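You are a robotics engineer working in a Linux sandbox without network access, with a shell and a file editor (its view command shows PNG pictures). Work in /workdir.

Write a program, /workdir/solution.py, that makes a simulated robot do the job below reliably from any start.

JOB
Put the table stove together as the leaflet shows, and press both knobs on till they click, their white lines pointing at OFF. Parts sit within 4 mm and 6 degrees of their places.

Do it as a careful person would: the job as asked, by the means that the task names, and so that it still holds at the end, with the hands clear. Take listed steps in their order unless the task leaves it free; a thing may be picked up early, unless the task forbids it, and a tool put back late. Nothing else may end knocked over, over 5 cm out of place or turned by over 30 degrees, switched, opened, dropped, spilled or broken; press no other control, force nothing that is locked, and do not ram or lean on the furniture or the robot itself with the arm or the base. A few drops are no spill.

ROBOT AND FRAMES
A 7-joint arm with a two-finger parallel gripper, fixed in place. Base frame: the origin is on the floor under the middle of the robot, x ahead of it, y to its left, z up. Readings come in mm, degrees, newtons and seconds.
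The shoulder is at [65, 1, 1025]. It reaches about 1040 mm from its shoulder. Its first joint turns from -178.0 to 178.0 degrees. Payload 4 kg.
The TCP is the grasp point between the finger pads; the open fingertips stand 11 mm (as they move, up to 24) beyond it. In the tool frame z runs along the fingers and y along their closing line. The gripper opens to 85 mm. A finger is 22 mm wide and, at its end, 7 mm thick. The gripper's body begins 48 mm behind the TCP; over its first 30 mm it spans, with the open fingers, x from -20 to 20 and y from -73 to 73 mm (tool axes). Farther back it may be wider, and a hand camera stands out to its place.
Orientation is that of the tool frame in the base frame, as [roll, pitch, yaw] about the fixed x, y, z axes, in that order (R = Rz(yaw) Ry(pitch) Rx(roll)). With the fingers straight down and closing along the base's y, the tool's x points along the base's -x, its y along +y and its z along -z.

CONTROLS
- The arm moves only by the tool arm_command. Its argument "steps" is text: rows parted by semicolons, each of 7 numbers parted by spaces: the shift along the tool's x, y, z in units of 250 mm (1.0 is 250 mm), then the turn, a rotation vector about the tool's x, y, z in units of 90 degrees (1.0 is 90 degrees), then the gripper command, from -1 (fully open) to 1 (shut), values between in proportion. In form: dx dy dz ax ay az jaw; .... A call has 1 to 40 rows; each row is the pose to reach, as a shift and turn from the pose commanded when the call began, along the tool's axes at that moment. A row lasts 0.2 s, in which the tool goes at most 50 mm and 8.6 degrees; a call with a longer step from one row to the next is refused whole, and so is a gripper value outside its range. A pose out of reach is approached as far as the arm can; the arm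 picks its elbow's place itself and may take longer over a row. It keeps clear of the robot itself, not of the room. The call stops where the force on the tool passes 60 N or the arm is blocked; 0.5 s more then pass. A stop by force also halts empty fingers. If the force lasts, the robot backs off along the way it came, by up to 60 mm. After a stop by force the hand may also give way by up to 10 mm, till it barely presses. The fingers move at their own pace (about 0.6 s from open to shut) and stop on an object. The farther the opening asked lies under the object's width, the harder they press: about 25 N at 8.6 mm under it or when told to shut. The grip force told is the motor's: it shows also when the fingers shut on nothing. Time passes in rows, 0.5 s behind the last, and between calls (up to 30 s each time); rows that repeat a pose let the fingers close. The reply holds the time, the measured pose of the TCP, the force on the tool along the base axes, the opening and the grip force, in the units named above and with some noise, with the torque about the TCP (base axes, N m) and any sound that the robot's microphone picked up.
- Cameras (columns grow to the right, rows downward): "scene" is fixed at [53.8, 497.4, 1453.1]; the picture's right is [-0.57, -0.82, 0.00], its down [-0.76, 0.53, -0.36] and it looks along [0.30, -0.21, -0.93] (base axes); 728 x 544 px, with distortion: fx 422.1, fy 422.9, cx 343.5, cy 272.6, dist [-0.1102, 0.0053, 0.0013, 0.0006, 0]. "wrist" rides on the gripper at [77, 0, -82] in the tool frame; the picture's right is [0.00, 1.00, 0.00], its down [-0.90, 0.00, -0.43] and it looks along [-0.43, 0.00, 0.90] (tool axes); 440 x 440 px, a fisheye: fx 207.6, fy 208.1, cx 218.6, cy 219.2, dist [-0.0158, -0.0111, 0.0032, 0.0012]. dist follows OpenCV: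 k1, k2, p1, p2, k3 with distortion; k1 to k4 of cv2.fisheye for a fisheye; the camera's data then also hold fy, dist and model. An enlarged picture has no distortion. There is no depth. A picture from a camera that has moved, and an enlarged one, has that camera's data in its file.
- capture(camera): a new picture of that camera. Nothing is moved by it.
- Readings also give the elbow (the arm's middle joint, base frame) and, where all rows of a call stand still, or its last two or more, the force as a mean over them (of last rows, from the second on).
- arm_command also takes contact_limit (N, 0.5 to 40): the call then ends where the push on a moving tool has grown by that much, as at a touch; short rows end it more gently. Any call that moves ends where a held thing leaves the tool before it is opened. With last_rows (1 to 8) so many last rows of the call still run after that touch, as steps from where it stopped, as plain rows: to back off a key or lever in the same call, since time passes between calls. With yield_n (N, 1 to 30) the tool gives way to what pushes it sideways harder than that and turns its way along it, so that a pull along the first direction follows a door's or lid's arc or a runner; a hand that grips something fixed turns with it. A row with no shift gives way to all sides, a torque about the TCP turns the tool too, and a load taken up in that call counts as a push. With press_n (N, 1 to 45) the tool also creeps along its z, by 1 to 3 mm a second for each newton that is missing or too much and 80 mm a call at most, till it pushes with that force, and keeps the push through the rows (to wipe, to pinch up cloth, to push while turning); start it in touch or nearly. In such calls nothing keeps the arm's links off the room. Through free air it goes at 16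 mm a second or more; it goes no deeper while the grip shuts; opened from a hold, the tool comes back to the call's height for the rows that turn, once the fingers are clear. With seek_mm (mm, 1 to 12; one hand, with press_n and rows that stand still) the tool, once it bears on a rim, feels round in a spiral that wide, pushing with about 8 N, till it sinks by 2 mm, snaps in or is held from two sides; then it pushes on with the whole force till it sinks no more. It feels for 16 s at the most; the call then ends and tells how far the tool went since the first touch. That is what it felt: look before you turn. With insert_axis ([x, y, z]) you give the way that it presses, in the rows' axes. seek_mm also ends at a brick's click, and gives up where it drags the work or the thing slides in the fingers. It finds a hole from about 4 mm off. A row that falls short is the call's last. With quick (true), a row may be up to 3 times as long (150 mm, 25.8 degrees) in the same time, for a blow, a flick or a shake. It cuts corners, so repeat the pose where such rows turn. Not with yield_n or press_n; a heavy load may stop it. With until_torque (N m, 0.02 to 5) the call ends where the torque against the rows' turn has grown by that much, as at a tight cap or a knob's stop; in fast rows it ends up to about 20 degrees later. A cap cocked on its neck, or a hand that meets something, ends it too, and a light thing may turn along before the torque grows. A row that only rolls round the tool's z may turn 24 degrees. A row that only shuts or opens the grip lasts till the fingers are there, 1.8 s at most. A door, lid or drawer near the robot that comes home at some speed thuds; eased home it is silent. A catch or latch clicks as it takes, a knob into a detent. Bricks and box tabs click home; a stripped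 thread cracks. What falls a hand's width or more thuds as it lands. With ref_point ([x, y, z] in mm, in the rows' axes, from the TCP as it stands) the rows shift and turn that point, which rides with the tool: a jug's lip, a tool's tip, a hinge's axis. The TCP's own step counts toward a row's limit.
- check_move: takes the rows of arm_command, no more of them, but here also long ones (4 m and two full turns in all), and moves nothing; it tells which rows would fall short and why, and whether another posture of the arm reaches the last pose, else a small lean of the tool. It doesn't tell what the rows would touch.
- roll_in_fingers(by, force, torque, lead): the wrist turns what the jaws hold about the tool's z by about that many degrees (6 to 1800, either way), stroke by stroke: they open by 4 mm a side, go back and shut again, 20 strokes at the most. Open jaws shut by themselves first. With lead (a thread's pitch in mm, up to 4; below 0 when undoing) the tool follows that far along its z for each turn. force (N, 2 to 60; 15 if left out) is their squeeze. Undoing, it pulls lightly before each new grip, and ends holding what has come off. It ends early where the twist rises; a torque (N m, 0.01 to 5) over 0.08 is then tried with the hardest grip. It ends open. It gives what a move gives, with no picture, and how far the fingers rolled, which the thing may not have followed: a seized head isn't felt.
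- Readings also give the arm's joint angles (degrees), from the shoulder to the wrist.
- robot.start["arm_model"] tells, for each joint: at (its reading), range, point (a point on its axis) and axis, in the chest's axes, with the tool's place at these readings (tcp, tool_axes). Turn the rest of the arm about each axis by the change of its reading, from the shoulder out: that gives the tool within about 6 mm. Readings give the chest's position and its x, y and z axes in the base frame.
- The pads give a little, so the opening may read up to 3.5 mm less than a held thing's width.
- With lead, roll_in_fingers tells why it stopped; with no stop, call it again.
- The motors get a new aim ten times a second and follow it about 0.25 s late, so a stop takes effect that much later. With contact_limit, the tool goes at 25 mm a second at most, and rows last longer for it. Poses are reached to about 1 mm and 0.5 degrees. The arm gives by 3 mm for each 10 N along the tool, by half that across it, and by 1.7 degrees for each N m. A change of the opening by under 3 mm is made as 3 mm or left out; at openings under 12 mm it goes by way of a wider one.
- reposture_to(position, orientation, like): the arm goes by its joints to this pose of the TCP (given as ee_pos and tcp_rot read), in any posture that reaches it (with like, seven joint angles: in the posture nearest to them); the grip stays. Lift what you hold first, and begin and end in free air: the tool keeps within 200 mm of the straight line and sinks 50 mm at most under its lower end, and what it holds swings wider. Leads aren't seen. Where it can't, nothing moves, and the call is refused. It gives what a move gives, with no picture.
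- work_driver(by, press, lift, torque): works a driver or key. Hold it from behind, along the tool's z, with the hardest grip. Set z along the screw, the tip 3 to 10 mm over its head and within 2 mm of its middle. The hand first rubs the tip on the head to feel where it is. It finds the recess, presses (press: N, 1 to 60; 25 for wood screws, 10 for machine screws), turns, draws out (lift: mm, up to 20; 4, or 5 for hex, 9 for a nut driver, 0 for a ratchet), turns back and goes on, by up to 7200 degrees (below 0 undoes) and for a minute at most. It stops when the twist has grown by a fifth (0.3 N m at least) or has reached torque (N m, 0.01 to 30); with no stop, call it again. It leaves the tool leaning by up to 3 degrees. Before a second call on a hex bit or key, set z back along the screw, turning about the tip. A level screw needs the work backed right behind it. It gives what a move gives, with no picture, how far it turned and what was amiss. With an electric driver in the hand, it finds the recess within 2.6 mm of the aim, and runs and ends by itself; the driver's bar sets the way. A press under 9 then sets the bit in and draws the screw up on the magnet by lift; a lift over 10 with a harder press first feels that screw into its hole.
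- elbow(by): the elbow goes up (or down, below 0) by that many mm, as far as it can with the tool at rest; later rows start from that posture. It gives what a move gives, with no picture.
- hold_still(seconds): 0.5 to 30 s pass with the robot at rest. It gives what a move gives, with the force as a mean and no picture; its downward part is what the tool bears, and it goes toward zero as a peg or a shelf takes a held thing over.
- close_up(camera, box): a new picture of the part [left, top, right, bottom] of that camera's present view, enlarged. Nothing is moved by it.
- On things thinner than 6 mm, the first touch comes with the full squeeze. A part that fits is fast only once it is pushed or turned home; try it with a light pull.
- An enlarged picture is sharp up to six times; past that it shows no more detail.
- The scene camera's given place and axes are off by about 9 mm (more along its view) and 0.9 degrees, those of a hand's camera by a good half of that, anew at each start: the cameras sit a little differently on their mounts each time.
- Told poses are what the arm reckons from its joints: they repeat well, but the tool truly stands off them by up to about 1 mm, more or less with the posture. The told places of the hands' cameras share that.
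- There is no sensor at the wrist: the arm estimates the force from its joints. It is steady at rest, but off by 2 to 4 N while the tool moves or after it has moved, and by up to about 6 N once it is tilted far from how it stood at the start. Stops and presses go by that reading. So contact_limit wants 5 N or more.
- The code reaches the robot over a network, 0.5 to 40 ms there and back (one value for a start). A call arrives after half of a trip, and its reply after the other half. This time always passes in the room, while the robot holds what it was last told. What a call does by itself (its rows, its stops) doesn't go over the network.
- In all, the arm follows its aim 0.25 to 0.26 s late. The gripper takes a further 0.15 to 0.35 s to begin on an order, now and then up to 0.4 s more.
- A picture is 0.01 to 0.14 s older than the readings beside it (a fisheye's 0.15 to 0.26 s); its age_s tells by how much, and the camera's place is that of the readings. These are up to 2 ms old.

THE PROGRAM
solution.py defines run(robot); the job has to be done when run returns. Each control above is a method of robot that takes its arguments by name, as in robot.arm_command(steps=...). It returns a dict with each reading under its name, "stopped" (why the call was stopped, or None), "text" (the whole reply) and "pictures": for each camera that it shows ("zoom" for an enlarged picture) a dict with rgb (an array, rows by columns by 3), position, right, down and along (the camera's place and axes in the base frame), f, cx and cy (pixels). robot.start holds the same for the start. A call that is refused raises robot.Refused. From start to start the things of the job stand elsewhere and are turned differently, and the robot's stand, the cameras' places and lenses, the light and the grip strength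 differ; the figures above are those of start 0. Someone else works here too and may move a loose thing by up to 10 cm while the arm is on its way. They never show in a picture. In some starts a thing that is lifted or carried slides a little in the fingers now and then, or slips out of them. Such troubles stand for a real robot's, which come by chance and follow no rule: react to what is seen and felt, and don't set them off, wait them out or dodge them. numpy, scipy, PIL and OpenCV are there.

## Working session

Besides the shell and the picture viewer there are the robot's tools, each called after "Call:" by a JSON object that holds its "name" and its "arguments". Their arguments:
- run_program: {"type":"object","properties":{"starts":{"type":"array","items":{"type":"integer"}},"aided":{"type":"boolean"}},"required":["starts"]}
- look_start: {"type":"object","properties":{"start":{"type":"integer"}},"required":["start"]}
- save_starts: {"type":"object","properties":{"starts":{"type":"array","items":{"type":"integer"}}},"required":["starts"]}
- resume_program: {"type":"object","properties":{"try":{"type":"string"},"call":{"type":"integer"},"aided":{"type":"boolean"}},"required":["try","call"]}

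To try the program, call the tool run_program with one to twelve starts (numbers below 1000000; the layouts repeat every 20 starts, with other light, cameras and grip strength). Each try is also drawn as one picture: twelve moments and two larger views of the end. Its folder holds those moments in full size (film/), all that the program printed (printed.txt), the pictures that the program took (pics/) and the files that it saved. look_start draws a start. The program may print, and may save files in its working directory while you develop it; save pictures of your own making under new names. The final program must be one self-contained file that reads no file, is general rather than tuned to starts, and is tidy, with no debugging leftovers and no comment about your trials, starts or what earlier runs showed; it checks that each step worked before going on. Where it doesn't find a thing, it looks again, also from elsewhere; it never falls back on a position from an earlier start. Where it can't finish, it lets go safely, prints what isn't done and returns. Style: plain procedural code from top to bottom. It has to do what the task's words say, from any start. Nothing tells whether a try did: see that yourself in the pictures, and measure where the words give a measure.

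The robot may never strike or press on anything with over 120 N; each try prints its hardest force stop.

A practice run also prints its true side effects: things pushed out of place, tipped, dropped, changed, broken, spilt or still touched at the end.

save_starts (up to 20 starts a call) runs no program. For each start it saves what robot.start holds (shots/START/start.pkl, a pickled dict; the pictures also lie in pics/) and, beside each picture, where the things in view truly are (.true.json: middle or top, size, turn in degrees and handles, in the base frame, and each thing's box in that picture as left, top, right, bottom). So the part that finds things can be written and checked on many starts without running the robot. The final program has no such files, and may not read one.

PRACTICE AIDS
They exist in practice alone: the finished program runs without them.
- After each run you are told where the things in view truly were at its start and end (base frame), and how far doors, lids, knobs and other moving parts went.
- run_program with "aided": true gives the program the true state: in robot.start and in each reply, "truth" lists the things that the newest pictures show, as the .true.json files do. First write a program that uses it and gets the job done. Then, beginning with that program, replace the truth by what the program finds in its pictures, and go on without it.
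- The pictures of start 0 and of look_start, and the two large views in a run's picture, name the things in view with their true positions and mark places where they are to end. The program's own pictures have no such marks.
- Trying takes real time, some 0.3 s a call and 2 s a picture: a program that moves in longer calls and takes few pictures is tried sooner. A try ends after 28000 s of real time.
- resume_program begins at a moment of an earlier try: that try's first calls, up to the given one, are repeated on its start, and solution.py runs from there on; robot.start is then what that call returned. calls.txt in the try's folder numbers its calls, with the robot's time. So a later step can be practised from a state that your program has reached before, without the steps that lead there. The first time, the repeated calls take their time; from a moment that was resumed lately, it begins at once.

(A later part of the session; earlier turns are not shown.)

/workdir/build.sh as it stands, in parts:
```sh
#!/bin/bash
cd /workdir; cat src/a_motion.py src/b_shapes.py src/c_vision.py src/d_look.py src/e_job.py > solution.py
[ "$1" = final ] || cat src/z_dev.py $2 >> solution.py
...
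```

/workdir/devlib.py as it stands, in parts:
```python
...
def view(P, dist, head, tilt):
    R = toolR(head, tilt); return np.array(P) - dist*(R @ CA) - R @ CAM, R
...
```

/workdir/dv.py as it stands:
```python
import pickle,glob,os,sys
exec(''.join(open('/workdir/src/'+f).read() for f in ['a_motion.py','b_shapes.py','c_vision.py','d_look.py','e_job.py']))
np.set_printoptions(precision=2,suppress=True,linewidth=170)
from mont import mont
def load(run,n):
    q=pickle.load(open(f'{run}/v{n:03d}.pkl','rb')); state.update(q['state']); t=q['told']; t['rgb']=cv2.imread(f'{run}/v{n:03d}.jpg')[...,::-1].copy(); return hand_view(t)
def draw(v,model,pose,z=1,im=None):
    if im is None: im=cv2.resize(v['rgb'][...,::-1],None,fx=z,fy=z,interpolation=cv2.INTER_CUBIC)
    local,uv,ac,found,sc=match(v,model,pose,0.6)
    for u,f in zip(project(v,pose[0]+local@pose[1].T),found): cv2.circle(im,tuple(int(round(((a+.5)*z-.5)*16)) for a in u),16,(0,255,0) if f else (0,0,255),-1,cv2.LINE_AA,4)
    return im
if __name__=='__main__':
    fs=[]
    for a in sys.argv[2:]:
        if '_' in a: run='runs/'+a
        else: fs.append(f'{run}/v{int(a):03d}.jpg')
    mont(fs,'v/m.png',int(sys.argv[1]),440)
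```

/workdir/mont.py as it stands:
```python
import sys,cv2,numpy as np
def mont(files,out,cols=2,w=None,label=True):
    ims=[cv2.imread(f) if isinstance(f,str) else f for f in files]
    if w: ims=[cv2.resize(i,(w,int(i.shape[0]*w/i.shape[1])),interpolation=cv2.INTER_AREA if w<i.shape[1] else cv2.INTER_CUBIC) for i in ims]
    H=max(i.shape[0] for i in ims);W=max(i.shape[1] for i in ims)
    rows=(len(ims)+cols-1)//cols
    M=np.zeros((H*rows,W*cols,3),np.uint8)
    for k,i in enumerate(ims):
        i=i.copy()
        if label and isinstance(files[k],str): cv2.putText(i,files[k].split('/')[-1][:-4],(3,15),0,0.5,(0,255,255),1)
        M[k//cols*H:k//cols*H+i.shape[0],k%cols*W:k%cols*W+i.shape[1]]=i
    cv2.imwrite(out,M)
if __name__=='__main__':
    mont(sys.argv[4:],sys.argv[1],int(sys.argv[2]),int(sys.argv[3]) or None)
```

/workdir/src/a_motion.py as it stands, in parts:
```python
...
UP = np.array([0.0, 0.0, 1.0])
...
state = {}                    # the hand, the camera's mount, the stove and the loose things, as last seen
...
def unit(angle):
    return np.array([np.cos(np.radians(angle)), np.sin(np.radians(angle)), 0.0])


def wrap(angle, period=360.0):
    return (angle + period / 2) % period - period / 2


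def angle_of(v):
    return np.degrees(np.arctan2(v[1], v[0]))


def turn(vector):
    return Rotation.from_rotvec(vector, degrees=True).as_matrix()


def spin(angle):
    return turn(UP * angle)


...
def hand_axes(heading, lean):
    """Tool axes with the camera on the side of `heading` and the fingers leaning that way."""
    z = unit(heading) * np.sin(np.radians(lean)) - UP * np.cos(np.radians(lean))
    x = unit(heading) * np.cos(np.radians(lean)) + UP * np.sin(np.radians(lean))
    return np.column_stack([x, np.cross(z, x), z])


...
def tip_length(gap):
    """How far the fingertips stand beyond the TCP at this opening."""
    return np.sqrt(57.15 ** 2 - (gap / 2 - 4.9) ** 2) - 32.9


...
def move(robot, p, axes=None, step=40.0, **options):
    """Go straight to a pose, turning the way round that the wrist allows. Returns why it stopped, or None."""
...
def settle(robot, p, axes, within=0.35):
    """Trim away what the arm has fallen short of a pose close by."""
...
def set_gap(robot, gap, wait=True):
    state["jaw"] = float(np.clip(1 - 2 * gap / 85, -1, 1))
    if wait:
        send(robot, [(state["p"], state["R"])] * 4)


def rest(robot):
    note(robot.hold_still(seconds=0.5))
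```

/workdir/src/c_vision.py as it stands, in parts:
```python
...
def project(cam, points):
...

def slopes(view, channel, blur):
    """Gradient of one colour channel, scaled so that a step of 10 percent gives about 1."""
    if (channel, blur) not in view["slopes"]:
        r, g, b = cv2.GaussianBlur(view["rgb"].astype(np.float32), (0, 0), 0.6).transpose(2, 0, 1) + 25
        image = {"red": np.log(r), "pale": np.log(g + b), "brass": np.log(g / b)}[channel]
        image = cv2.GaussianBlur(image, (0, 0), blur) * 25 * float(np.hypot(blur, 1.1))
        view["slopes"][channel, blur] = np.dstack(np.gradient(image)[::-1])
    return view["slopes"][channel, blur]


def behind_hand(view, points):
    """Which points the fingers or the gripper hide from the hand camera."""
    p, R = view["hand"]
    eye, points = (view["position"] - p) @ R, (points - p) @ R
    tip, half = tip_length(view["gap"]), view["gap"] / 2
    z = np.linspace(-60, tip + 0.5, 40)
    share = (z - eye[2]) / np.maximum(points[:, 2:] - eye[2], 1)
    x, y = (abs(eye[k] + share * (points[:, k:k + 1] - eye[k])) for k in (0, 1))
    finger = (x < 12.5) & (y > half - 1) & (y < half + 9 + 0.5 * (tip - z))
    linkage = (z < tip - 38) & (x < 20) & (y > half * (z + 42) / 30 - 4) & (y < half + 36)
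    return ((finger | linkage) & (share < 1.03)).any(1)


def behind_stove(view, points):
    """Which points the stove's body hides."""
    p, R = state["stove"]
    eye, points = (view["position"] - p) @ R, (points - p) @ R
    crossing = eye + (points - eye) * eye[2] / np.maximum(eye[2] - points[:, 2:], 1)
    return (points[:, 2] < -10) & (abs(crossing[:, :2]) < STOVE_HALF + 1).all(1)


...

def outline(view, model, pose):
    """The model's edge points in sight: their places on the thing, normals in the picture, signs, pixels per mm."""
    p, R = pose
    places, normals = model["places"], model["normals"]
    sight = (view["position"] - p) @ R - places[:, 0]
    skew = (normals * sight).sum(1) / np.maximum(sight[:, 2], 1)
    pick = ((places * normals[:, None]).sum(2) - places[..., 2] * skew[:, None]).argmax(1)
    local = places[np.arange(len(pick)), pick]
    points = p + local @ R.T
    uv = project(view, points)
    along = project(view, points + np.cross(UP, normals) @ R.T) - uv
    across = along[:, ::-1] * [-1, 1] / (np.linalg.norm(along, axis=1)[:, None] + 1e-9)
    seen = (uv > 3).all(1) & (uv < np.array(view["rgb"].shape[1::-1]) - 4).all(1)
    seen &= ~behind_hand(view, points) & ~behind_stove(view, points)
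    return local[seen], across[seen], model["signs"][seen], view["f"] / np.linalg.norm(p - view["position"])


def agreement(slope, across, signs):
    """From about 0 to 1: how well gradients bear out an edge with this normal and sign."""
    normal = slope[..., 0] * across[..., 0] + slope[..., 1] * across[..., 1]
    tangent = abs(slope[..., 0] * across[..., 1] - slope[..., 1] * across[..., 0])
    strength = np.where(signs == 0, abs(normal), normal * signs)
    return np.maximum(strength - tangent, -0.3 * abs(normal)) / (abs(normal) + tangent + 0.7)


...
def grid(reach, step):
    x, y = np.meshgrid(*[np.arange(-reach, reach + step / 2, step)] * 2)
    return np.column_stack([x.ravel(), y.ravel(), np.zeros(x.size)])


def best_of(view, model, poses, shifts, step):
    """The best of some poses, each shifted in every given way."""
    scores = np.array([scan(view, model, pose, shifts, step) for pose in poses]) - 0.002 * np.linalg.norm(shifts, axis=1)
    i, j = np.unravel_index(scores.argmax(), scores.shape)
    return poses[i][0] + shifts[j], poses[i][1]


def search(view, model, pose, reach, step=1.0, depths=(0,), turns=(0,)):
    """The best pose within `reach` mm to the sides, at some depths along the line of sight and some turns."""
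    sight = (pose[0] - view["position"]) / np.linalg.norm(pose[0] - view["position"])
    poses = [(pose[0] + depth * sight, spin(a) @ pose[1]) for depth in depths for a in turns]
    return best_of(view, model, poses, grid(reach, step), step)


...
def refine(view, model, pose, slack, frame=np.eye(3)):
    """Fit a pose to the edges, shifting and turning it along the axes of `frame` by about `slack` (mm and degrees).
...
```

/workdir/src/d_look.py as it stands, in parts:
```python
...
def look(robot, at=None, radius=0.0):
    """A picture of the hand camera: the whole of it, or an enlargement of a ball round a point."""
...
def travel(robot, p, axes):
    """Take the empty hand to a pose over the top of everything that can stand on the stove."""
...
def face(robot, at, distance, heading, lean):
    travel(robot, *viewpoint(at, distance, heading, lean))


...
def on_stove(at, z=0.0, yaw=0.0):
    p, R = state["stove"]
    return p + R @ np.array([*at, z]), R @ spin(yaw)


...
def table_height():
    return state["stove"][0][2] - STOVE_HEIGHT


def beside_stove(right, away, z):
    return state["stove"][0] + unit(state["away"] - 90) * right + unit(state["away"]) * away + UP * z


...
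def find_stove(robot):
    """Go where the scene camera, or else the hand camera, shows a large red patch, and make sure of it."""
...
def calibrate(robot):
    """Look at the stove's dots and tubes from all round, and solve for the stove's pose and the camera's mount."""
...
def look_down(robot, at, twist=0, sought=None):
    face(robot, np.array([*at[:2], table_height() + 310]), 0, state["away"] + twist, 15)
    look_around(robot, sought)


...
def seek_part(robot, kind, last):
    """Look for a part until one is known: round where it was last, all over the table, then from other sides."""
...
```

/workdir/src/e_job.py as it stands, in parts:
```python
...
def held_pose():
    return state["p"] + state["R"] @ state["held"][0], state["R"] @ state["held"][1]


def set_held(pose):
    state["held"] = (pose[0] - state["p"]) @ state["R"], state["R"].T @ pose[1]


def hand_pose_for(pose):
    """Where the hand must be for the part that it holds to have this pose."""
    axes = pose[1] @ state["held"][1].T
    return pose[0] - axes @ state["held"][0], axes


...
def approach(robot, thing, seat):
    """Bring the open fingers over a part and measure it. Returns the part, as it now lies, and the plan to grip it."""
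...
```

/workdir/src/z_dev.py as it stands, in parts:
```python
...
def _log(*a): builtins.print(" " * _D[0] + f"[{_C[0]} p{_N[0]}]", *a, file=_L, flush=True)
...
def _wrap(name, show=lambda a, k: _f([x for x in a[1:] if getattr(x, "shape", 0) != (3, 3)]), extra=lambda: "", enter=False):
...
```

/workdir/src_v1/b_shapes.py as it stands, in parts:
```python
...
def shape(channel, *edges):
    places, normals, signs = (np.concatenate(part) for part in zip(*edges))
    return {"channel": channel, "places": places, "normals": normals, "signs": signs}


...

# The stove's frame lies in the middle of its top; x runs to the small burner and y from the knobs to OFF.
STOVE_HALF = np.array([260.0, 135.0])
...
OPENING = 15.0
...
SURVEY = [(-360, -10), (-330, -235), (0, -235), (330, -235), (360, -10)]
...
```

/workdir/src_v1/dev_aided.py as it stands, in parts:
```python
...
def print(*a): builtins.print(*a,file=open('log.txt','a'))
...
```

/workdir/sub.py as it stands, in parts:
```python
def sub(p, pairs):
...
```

```bash
cd /workdir && cp -r src src_v2
cat sub.py; python3 - <<'E'
from sub import sub
sub('src/b_shapes.py',[('''# The stove's frame lies''','''

def drum(*profile):
    return np.array([unit(a) * r + UP * z for r, z in profile for a in range(0, 360, 10)])


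def solid(width, middle, rests, *pieces):
    """A part as convex pieces round the point where it is `width` wide, with the tilts at which it can lie."""
    return {"channel": "any", "width": width, "rests": rests, "pieces": [piece - UP * middle for piece in pieces],
            "signs": np.zeros(48)}


KNOB_BLADE = np.array([(x, y, z) for x in (-6, 6) for y in (-19, 19) for z in (3, 26)], float)
SOLIDS = {
    "cap": solid(28, 12, (180, 90, 62), drum((9.8, 0), (9.8, 7.6)), drum((14, 7.6), (14, 16.7))),
    "large head": solid(59, 10.5, (180, 90), drum((23, 0), (23, 6)), drum((29.5, 6), (29.5, 14.8), (22, 19))),
    "small head": solid(47, 10.5, (180, 90), drum((17, 0), (17, 6)), drum((23.5, 6), (23.5, 14.8), (16, 19))),
    "large cup": solid(59, 26, (180, 90, 55), drum((14.5, 0), (14.5, 20)), drum((29.5, 20), (29.5, 32))),
    "small cup": solid(47, 26, (180, 90, 55), drum((11.5, 0), (11.5, 20)), drum((23.5, 20), (23.5, 32))),
    "knob": solid(39, 14, (180, 121), drum((19.9, 0), (19.9, 2.9)), KNOB_BLADE),
}

# The stove's frame lies''')])
E
cat > src/f_fallen.py <<'E'


# ---------------------------------------------------------------- standing up a part that has fallen over

def lying(kind, at, heading, tilt):
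    """The pose of a part that rests on a point, tipped by `tilt` towards `heading`."""
    R = spin(heading) @ turn([0, tilt, 0])
    return at - UP * (np.vstack(SOLIDS[kind]["pieces"]) @ R[2]).min(), R


def grip_lying(kind, pose, heading, lean):
    """The hand's pose to hold a lying part by its middle, or as near to it as the ground allows."""
    axes = hand_axes(heading, lean)
    ground = pose[0][2] + (np.vstack(SOLIDS[kind]["pieces"]) @ pose[1][2]).min()
    tips = pose[0] + axes[:, 2] * 7
    tips[2] = max(tips[2], ground + 2 + 11 * abs(np.sin(np.radians(lean))))
    return tips - axes[:, 2] * tip_length(SOLIDS[kind]["width"]), axes


def shift_lying(robot, kind, pose, grip, goal, z):
    """Grip a lying part, take it at the height z to another pose, and open the fingers round it. True if it got there."""
    width, (p, axes) = SOLIDS[kind]["width"], grip
    move(robot, p, axes, step=3, contact_limit=8)
    if state["p"][2] > p[2] + 2.5 or settle(robot, p, axes, 0.6):
        return False
    set_gap(robot, 0)
    set_held(pose)
    done = abs(state["gap"] - width) < 4
    for place, R in (pose, goal):
        done = done and not move(robot, *hand_pose_for((np.array([*place[:2], z]), R)), step=20)
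    if abs(state["gap"] - width) < 4:
        move(robot, state["p"] - UP * (held_pose()[0][2] - (goal if done else pose)[0][2] + 3), step=3, contact_limit=6)
    set_gap(robot, width + OPENING)
    state["held"] = None
    return done
E
cat > v/tip1.py <<'E'
# dev: tip parts on their sides on the stove's middle and photograph them
def assemble(robot):
    find_stove(robot); calibrate(robot)
    for spot in SURVEY: look_down(robot, beside_stove(*spot, 0))
    D = np.linalg.norm((state["stove"][0] - state["shoulder"])[:2])
    spot = beside_stove(0, np.clip(580 - D, -40, 60), 0); H = state["away"]
    for kind in _KINDS:
        thing, plan = approach(robot, seek_part(robot, kind, None)[0], on_stove((0, 0)))
        if thing is None: thing, plan = approach(robot, seek_part(robot, kind, None)[0], on_stove((0, 0)))
        src = thing["pose"][0].copy(); src[2] = table_height(); h = plan[0]; w = SOLIDS[kind]["width"]
        if kind == "knob": h = min((angle_of(thing["pose"][1][:, 0]) + a for a in (90, 270)), key=lambda a: abs(wrap(a - H)))
        state["loose"] = [t for t in state["loose"] if t is not thing]
        pose = lying(kind, src, h, 0); g = grip_lying(kind, pose, h, plan[1])
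        set_gap(robot, w + OPENING); move(robot, g[0] + UP * 75, g[1]); move(robot, g[0] + UP * 30, g[1])
        goal = lying(kind, spot, H, 0)
        if not shift_lying(robot, kind, pose, g, goal, spot[2] + 60): move(robot, state["p"] + UP * 80); continue
        pose = goal; g = grip_lying(kind, pose, H, 62); move(robot, state["p"] + UP * 8); move(robot, g[0] + UP * 8, g[1]); rest(robot); look(robot, pose[0], w / 2 + 15)
        goal = lying(kind, spot, H, 88)
        _log("tip", kind, shift_lying(robot, kind, pose, g, goal, spot[2] + w / 2 + 18), state["joints"]); rest(robot); look(robot, goal[0], w / 2 + 15)
        move(robot, state["p"] + UP * 8)
        g = grip_lying(kind, goal, H, 38); move(robot, g[0] + UP * 8, g[1]); move(robot, g[0] + UP * 90, g[1], step=15)
        face(robot, goal[0], 170, H, 25); v = look(robot, goal[0], w / 2 + 15); _log("top view", kind, goal[0])
        face(robot, goal[0], 170, H + 90, 25); v = look(robot, goal[0], w / 2 + 15)
        t = [t for t in robot.capture(camera="wrist").get("truth", []) if np.linalg.norm(np.array(t["centre"]) - goal[0]) < 40 and t["name"] != "table stove"]; _log("truth", t)
        if t: goal[0][:2] = t[0]["centre"][:2]
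        g = grip_lying(kind, goal, H, 0); travel(robot, g[0] + UP * 50, g[1])
        shift_lying(robot, kind, goal, g, lying(kind, src, H, 88), spot[2] + 100); move(robot, state["p"] + UP * 80, step=15)
        state["loose"].append({"kind": "large head", "pose": (src, np.eye(3)), "score": 0.1})
    for spot in SURVEY:
        face(robot, np.array([*beside_stove(*spot, 0)[:2], table_height() + 310]), 0, state["away"], 15); look(robot); _log("truth", robot.capture(camera="wrist").get("truth"))
_KINDS = ["cap", "small head", "large head", "small cup", "large cup", "knob"]
_wrap("shift_lying", _none, lambda: f"{state['p']} F{state['force']} {state['joints']}")
E
sed -i 's#src/e_job.py >#src/f_fallen.py src/e_job.py >#' build.sh; sed -i "s#'d_look.py','e_job.py'#'d_look.py','f_fallen.py','e_job.py'#" dv.py; ./build.sh dev v/tip1.py
```

```text
def sub(p, pairs):
    s=open(p).read()
    for a,b in pairs:
        if isinstance(a,tuple):
            i=s.index(a[0]); j=s.index(a[1],i) if a[1] else len(s); s=s[:i]+b+s[j:]
        else:
            assert s.count(a)==1,(p,a,s.count(a)); s=s.replace(a,b)
    open(p,'w').write(s)
1249 solution.py
```

Call:
{"name": "run_program", "arguments": {"starts": [3], "aided": true}}

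```text
start 3: the program ran to its end; ended at 601 s after 399 calls; force stops 0; side effects: none; picture: runs/018_start3/film.png
truly, at the start (base frame, mm): table stove middle [452.0, 430.0, 782.0], turned -45.0 degrees; drip tray middle [74.0, 676.0, 746.0], turned -147.0 degrees; large burner cup middle [123.0, 487.0, 756.0], turned -61.0 degrees; large burner head middle [190.0, 425.0, 749.0], turned -56.0 degrees; pan support middle [243.0, 811.0, 772.0], turned 88.0 degrees; drip tray middle [674.0, 0.0, 746.0], turned -93.0 degrees; small burner cup middle [493.0, 81.0, 756.0], turned -113.0 degrees; small burner head middle [429.0, 171.0, 749.0], turned -118.0 degrees; pan support middle [895.0, 233.0, 772.0], turned -17.0 degrees; simmer cap middle [329.0, 312.0, 749.0], turned -148.0 degrees; stove knob middle [241.0, 362.0, 753.0], turned -127.0 degrees; stove knob middle [335.0, 228.0, 753.0], turned -20.0 degrees
truly, at the end (base frame, mm): table stove middle [452.0, 430.0, 782.0], turned -45.0 degrees; drip tray middle [74.0, 676.0, 746.0], turned -147.0 degrees; large burner cup middle [455.0, 476.0, 831.0], turned -34.0 degrees; large burner head middle [191.0, 424.0, 770.0], turned -47.0 degrees; pan support middle [243.0, 811.0, 772.0], turned 88.0 degrees; drip tray middle [674.0, 0.0, 746.0], turned -93.0 degrees; small burner cup middle [381.0, 422.0, 828.0], turned -3.0 degrees; small burner head middle [429.0, 172.0, 763.0], turned -47.0 degrees; pan support middle [895.0, 233.0, 772.0], turned -17.0 degrees; simmer cap middle [328.0, 311.0, 754.0], turned 135.0 degrees; stove knob middle [241.0, 362.0, 753.0], turned -127.0 degrees; stove knob middle [335.0, 229.0, 753.0], turned 44.0 degrees
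Not done: tray, tray, large cup, small cup, large head, small head, cap, support, support, knob, knob
```

```bash
cd /workdir; grep -vE "look_around|plan_grip|measure" runs/018_start3/log.txt | cut -c1-260 | head -50; grep "top view" runs/018_start3/log.txt
```

```text
[2 p0] move_by_joints ([ 388.   380.2 1051.6]) -> None [39.7, 20.5, -14.4, 81.8, 6.9, 68.5, -9.7]
[6 p3] see_stove () -> True [434.5 436.5 801.6]y-45.5t0.0
[44 p21] calibrate () -> True [443.  439.2 809.9]y-45.6t0.0 [5.15, -0.34, -10.33, 0.82, -0.2, 0.06]
[46 p21] move_by_joints ([ 355.3  353.4 1016.5]) -> None [36.2, 16.9, -19.2, 94.0, 8.3, 60.6, -13.3]
[77 p28] shift_lying  -> True [441.4 436.9 838.3] F[-0.5  0.2  0. ] [53.5, 47.5, 9.3, 73.7, -8.1, 59.5, 1.5]
[87 p29] shift_lying  -> True [448.8 444.1 840.4] F[ 0.1 -0.6  0. ] [47.7, 77.7, -1.9, 11.5, -0.1, 116.6, -3.8]
[87 p29] tip cap True [47.7, 77.7, -1.9, 11.5, -0.1, 116.6, -3.8]
[96 p31] top view cap [440.8 437.1 824. ]
[102 p32] truth [{'name': 'simmer cap', 'centre': [441.0, 435.0, 824.0], 'size': [28.0, 28.0, 19.0], 'yaw': 135.0, 'tilt': 90, 'foot_top_z': [807.0, 840.0]}]
[113 p32] shift_lying  -> True [327.4 311.6 770.8] F[0.4 0.3 0.6] [43.9, 38.6, -7.5, 112.8, 9.4, 29.4, -13.6]
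[132 p34] shift_lying  -> True [442.3 437.3 834.9] F[0.8 0.6 0.8] [44.7, 48.2, -7.9, 73.3, 6.9, 58.8, -9.4]
[143 p35] shift_lying  -> True [448.7 444.4 848.7] F[1.3 0.9 0.4] [47.4, 77.3, -3.5, 11.1, 1.1, 117.3, -4.4]
[143 p35] tip small head True [47.4, 77.3, -3.5, 11.1, 1.1, 117.3, -4.4]
[152 p37] top view small head [440.8 437.1 833.5]
[158 p38] truth [{'name': 'small burner head', 'centre': [436.0, 441.0, 833.0], 'size': [47.0, 47.0, 19.0], 'yaw': -48.0, 'tilt': 90, 'foot_top_z': [806.0, 860.0]}]
[172 p38] shift_lying  -> True [428.5 172.7 777.6] F[0.1 1.1 0. ] [20.0, 37.4, -7.3, 113.4, 9.7, 29.8, 10.0]
[188 p40] shift_lying  -> True [440.9 437.3 832.4] F[ 2.  -0.4  0. ] [42.3, 48.8, -12.9, 73.5, 11.4, 58.8, -12.6]
[200 p41] shift_lying  -> True [446.4 443.7 851.2] F[ 2.2  1.7 -0.1] [47.9, 76.6, -2.1, 12.3, 0.4, 117.0, -4.1]
[200 p41] tip large head True [47.9, 76.6, -2.1, 12.3, 0.4, 117.0, -4.1]
[209 p43] top view large head [440.8 437.1 839.5]
[215 p44] truth [{'name': 'large burner head', 'centre': [436.0, 442.0, 838.0], 'size': [59.0, 59.0, 19.0], 'yaw': -47.0, 'tilt': 90, 'foot_top_z': [797.0, 880.0]}]
[229 p44] shift_lying  -> True [188.2 425.7 781.4] F[1.3 1.8 0.5] [67.8, 39.8, -8.3, 106.1, 10.2, 34.7, -38.4]
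[245 p46] shift_lying  -> True [440.  436.8 847.4] F[ 1.5  0.3 -0.1] [46.7, 46.8, -4.3, 73.1, 3.8, 60.0, -7.4]
[255 p47] shift_lying  -> True [445.5 442.  847.8] F[ 0.6 -1.4  0.4] [47.7, 75.0, -3.0, 16.5, 1.2, 114.2, -4.4]
[255 p47] tip small cup True [47.7, 75.0, -3.0, 16.5, 1.2, 114.2, -4.4]
[264 p49] top view small cup [440.8 437.1 833.6]
[270 p50] truth []
[277 p50] shift_lying  -> False [441. 437. 847.] F[-0.2 -0.2 -0.9] [44.2, 47.3, -8.9, 72.8, 7.5, 60.4, -9.8]
[295 p52] shift_lying  -> True [440.3 437.5 845.4] F[ 1.2 -0.4  0.5] [43.8, 47.6, -9.8, 72.8, 8.2, 60.4, -10.0]
[305 p53] shift_lying  -> True [444.8 441.3 852. ] F[1.5 0.5 0.5] [47.0, 74.9, -8.4, 16.4, 5.8, 114.7, -6.0]
[305 p53] tip large cup True [47.0, 74.9, -8.4, 16.4, 5.8, 114.7, -6.0]
[314 p55] top view large cup [440.8 437.1 839.5]
[320 p56] truth [{'name': 'large burner cup', 'centre': [430.0, 408.0, 831.0], 'size': [59.0, 59.0, 32.0], 'yaw': -65.0, 'tilt': 49, 'foot_top_z': [793.0, 868.0]}]
[325 p56] shift_lying  -> False [430.  409.1 870.8] F[ 0.7 -0.2  1.4] [37.7, 43.5, -18.2, 77.9, 14.1, 61.0, -13.5]
[343 p58] shift_lying  -> True [441.9 436.9 838.5] F[ 0.6  0.7 -0.9] [42.0, 48.2, -13.0, 73.5, 11.3, 59.2, -12.3]
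[345 p58] SHORT [431.1 427.6 840.1] [433.2 430.9 852.7] [67.7, 48.5, 20.5, 135.3, -0.5, -62.9, -18.6] joints allow a turn about the tool's z of: [300.0, -310.0] chest position: [-0.3, -0.5, 1024.8] chest axes: [[1.0, 0.0, 0.0002], [0.0, 1.0, 0.0002], [-0.0002,
[348 p59] shift_lying  -> False [432.8 430.7 853.1] F[-0.2 -4.6  1.6] [68.1, 48.0, 20.4, 135.3, -1.2, -61.8, -17.6]
[348 p59] tip knob False [68.1, 48.0, 20.4, 135.3, -1.2, -61.8, -17.6]
[357 p61] top view knob [440.8 437.1 830.2]
[363 p62] truth [{'name': 'stove knob', 'centre': [443.0, 437.0, 823.0], 'size': [40.0, 40.0, 26.0], 'yaw': 44.0, 'tilt': 0, 'foot_top_z': [810.0, 836.0]}]
[377 p62] shift_lying  -> True [334.4 228.4 775.6] F[ 0.7  0.2 -0.8] [31.3, 34.7, -11.4, 122.6, 15.9, 24.3, -11.0]
[383 p63] truth [{'name': 'table stove', 'centre': [452.0, 430.0, 782.0], 'size': [542.0, 270.0, 84.0], 'yaw': -45.0, 'tilt': 0, 'foot_top_z': [740.0, 824.0]}, {'name': 'drip tray', 'centre': [74.0, 676.0, 746.0], 'size': [140.0, 140.0, 12.0], 'yaw': -147.0, '
[387 p64] truth [{'name': 'table stove', 'centre': [452.0, 430.0, 782.0], 'size': [542.0, 270.0, 84.0], 'yaw': -45.0, 'tilt': 0, 'foot_top_z': [740.0, 824.0]}, {'name': 'drip tray', 'centre': [74.0, 676.0, 746.0], 'size': [140.0, 140.0, 12.0], 'yaw': -147.0, '
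[391 p65] truth [{'name': 'table stove', 'centre': [452.0, 430.0, 782.0], 'size': [542.0, 270.0, 84.0], 'yaw': -45.0, 'tilt': 0, 'foot_top_z': [740.0, 824.0]}, {'name': 'drip tray', 'centre': [74.0, 676.0, 746.0], 'size': [140.0, 140.0, 12.0], 'yaw': -147.0, '
[395 p66] truth [{'name': 'table stove', 'centre': [452.0, 430.0, 782.0], 'size': [542.0, 270.0, 84.0], 'yaw': -45.0, 'tilt': 0, 'foot_top_z': [740.0, 824.0]}, {'name': 'drip tray', 'centre': [74.0, 676.0, 746.0], 'size': [140.0, 140.0, 12.0], 'yaw': -147.0, '
[399 p67] truth [{'name': 'table stove', 'centre': [452.0, 430.0, 782.0], 'size': [542.0, 270.0, 84.0], 'yaw': -45.0, 'tilt': 0, 'foot_top_z': [740.0, 824.0]}, {'name': 'drip tray', 'centre': [74.0, 676.0, 746.0], 'size': [140.0, 140.0, 12.0], 'yaw': -147.0, '
[399 p67] END 600.5 cpu 15
[96 p31] top view cap [440.8 437.1 824. ]
[152 p37] top view small head [440.8 437.1 833.5]
[209 p43] top view large head [440.8 437.1 839.5]
[264 p49] top view small cup [440.8 437.1 833.6]
[314 p55] top view large cup [440.8 437.1 839.5]
[357 p61] top view knob [440.8 437.1 830.2]
```

```bash
cd /workdir && python3 dv.py 4 018_start3 29 30 31 32 35 37 41 43 47 48 53 55
```

```text
(no output)
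```

View /workdir/v/m.png

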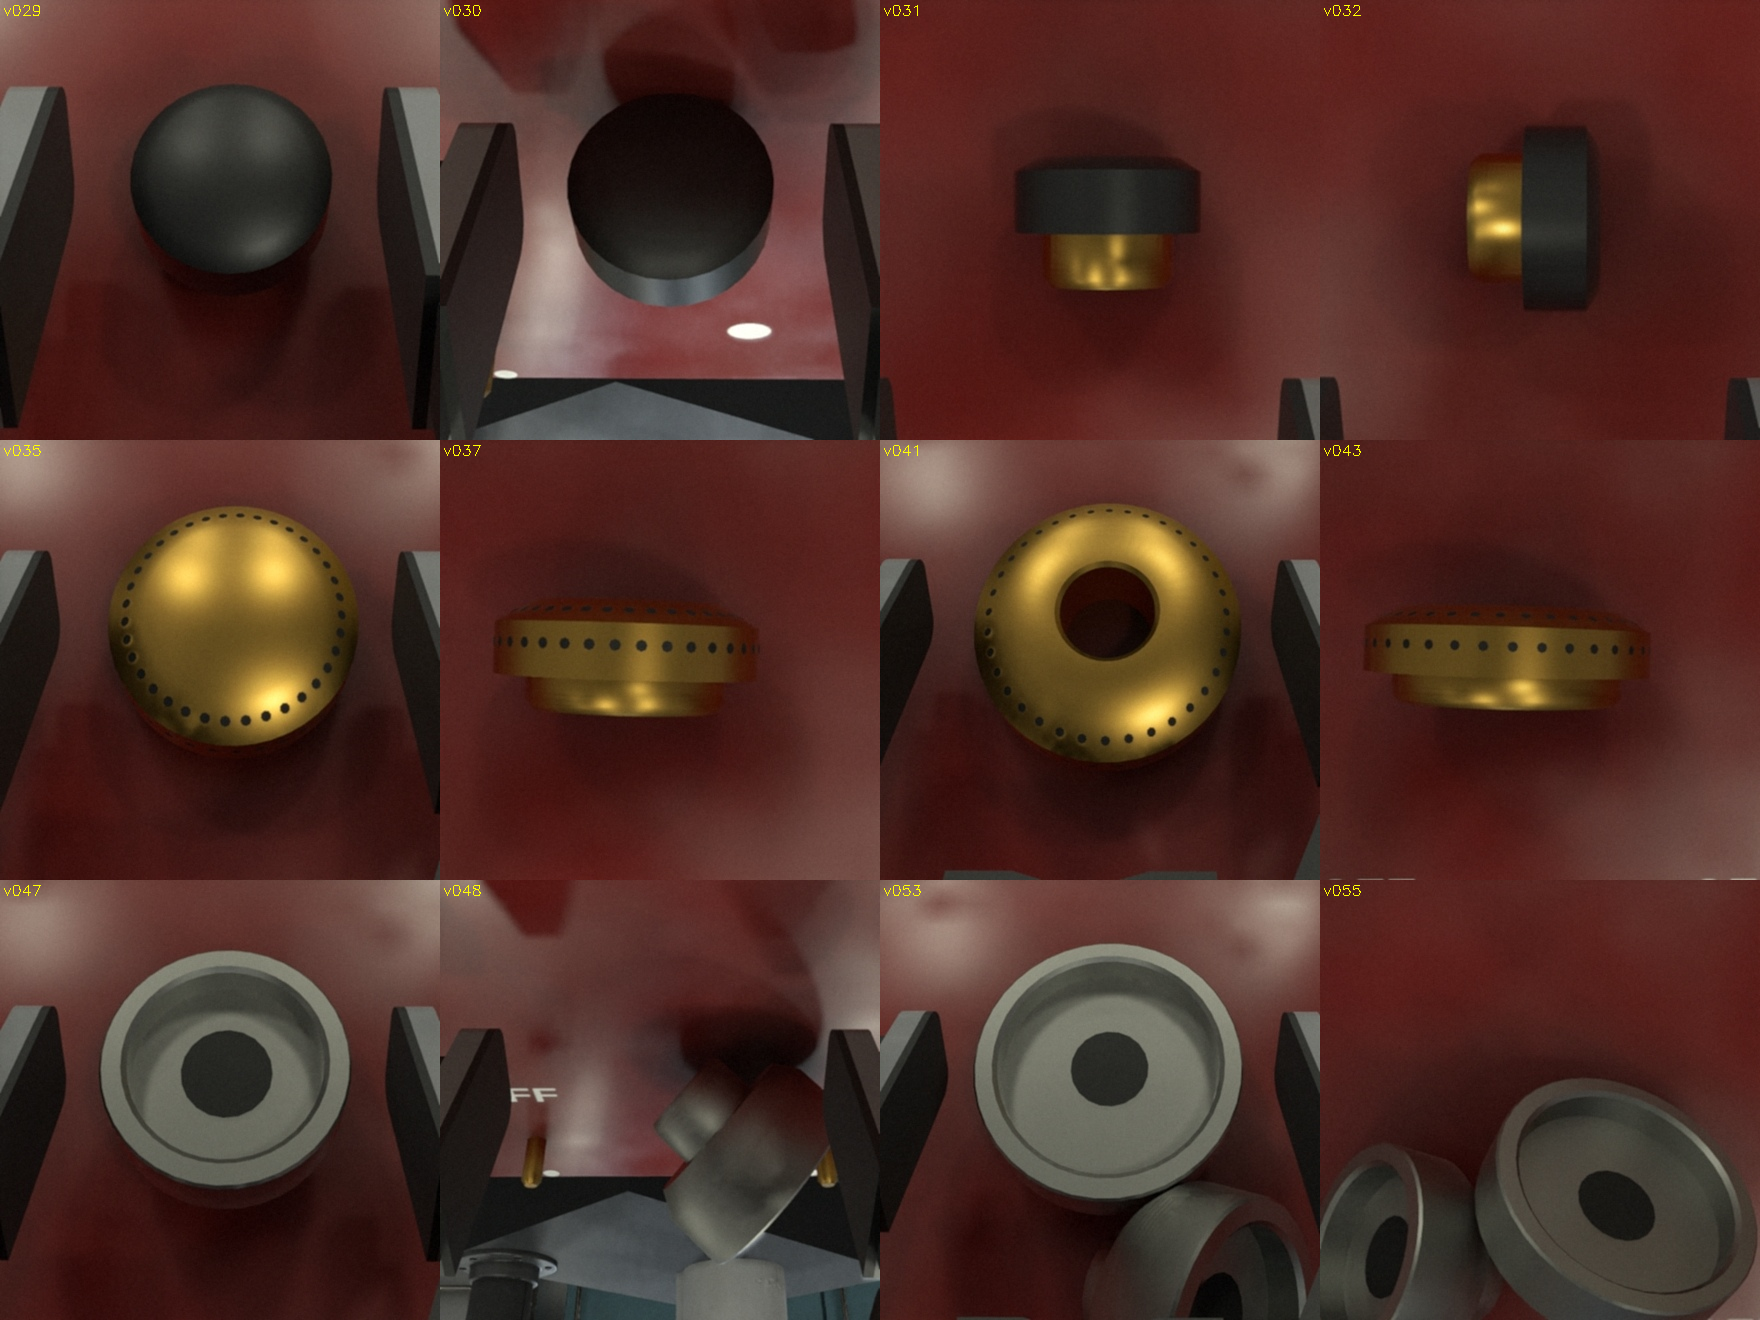

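```bash
cd /workdir && python3 - <<'E'
from sub import sub
sub('src/c_vision.py',[
(('def slopes(view','def behind_hand'),'''def slopes(view, channel, blur):
    """Gradient of one colour channel, or of any that is steepest, scaled so that a step of 10 percent gives about 1."""
    if (channel, blur) in view["slopes"]:
        return view["slopes"][channel, blur]
    if channel == "any":
        each = np.array([slopes(view, one, blur) for one in ("red", "pale", "brass")])
        slope = np.take_along_axis(each, (each ** 2).sum(3, keepdims=True).argmax(0)[None], 0)[0]
    else:
        r, g, b = cv2.GaussianBlur(view["rgb"].astype(np.float32), (0, 0), 0.6).transpose(2, 0, 1) + 25
        image = {"red": np.log(r), "pale": np.log(g + b), "brass": np.log(g / b)}[channel]
        image = cv2.GaussianBlur(image, (0, 0), blur) * 25 * float(np.hypot(blur, 1.1))
        slope = np.dstack(np.gradient(image)[::-1])
    view["slopes"][channel, blur] = slope
    return slope


'''),
(('def outline(view','def agreement'),'''def edges_from_above(view, model, pose):
    """The edge points of a standing shape: their places on the thing, their normals in the picture and their signs."""
    p, R = pose
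    places, normals = model["places"], model["normals"]
    sight = (view["position"] - p) @ R - places[:, 0]
    skew = (normals * sight).sum(1) / np.maximum(sight[:, 2], 1)
    pick = ((places * normals[:, None]).sum(2) - places[..., 2] * skew[:, None]).argmax(1)
    local = places[np.arange(len(pick)), pick]
    along = project(view, p + (local + np.cross(UP, normals)) @ R.T) - project(view, p + local @ R.T)
    return local, along[:, ::-1] * [-1, 1], model["signs"]


def silhouette(view, model, pose):
    """The same for a solid in any pose, from the hulls of its pieces in the picture."""
    pixels = [project(view, pose[0] + piece @ pose[1].T).astype(np.float32) for piece in model["pieces"]]
    orders = [cv2.convexHull(uv, returnPoints=False)[:, 0] for uv in pixels]
    rows = []
    for piece, uv, order, other in zip(model["pieces"], pixels, orders, (1, 0)):
        loop = np.hstack([piece, uv])[np.r_[order, order[0]]]
        along = np.diff(loop[:, 3:], axis=0)
        run = np.r_[0, np.cumsum(np.linalg.norm(along, axis=1))]
        marks = (np.arange(40) + 0.5) / 40 * run[-1]
        points = np.column_stack([np.interp(marks, run, column) for column in loop.T])
        clear = [cv2.pointPolygonTest(pixels[other][orders[other]], tuple(q), False) < 0 for q in points[:, 3:]]
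        rows.append(np.hstack([points[:, :3], along[np.searchsorted(run, marks) - 1, ::-1] * [1, -1]])[clear])
    rows = np.vstack(rows)
    return rows[:, :3], rows[:, 3:], np.zeros(len(rows))


def outline(view, model, pose):
    """The model's edge points in sight: their places on the thing, normals in the picture, signs, pixels per mm."""
    local, across, signs = (silhouette if "pieces" in model else edges_from_above)(view, model, pose)
    across = across / (np.linalg.norm(across, axis=1)[:, None] + 1e-9)
    points = pose[0] + local @ pose[1].T
    uv = project(view, points)
    seen = (uv > 3).all(1) & (uv < np.array(view["rgb"].shape[1::-1]) - 4).all(1)
    seen &= ~behind_hand(view, points) & ~behind_stove(view, points)
    return local[seen], across[seen], signs[seen], view["f"] / np.linalg.norm(pose[0] - view["position"])


''')])
sub('src/b_shapes.py',[(('    "cap": solid(','    "knob": solid('),'''    "cap": solid(28, 12, (180, 90, 62), drum((9, 0), (9.8, 1), (9.8, 7.6)), drum((14, 7.6), (14, 16.7), (9, 18.8))),
    "large head": solid(59, 10.5, (180, 90), drum((22, 0), (23.5, 1.5), (23.5, 6)), drum((29.5, 6), (29.5, 14.8), (26, 17), (15, 19))),
    "small head": solid(47, 10.5, (180, 90), drum((16, 0), (17.5, 1.5), (17.5, 6)), drum((23.5, 6), (23.5, 14.8), (20, 17), (12, 19))),
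    "large cup": solid(59, 24, (180, 49), drum((13, 0), (14.5, 1.5), (14.5, 13)), drum((26, 13), (29.5, 16), (29.5, 32))),
    "small cup": solid(47, 24, (180, 55), drum((10, 0), (11.5, 1.5), (11.5, 13)), drum((20, 13), (23.5, 16), (23.5, 32))),
''')])
E
cat > v/fl1.py <<'E'
import sys; sys.argv=['x']; sys.path.insert(0,'/workdir')
from dv import *
def fit(v,kind,at,reach,tilts=None):
    m=SOLIDS[kind]
    poses=[lying(kind,at,h,t) for t in (tilts or m['rests']) for h in (range(0,360,15) if t!=180 or kind=='knob' else [0])]
    pose=best_of(v,m,poses,grid(reach,1.5),1.5)
    pose=search(v,m,pose,2,0.7,turns=range(-9,10,3))
    return refine(v,m,pose,(3,3,1,4,4,6))
if __name__=='__main__':
  run='runs/018_start3'; ims=[]
  for n,kind,at in [(31,'cap',(441,435)),(32,'cap',(441,435)),(37,'small head',(436,441)),(38,'small head',(436,441)),(43,'large head',(436,442)),(44,'large head',(436,442)),(48,'small cup',(441,437)),(55,'large cup',(430,408)),(56,'large cup',(430,408))]:
    v=load(run,n); pose,q=fit(v,kind,np.array([*at,810.]),18)
    print(n,kind,pose[0],np.degrees(np.arccos(pose[1][2,2])),angle_of(pose[1][:,2]),q)
    ims.append(cv2.resize(draw(v,SOLIDS[kind],pose,2),(600,600),interpolation=cv2.INTER_AREA))
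  cv2.imwrite('v/m.png',np.vstack([np.hstack(ims[i:i+3]) for i in (0,3,6)]))
E
time python3 v/fl1.py
```

```text
31 cap [441.09 438.14 824.14] 86.93021465816174 44.34715452565943 0.9811320754716981
32 cap [441.07 438.04 824.26] 89.04126511227653 44.89666919170481 0.9272727272727272
37 small head [435.4  442.34 833.11] 89.91492410121131 42.53956238207387 0.98
38 small head [435.77 442.6  833.66] 90.32562822302249 42.19275290565059 0.94
43 large head [434.81 443.32 839.65] 89.55823354172244 42.85223569850272 0.9791666666666666
44 large head [435.08 443.52 839.26] 90.00594397354814 42.751608263396065 0.9791666666666666
48 small cup [441.95 417.49 833.6 ] 55.60493708322776 118.8782707588997 0.5652173913043478
55 large cup [434.08 409.96 835.43] 51.88981188444316 11.932313563240488 0.8709677419354839
56 large cup [434.67 410.1  835.63] 50.74067886167957 13.106096086294118 1.0
real	0m2.339s
user	0m2.354s
sys	0m0.173s
```

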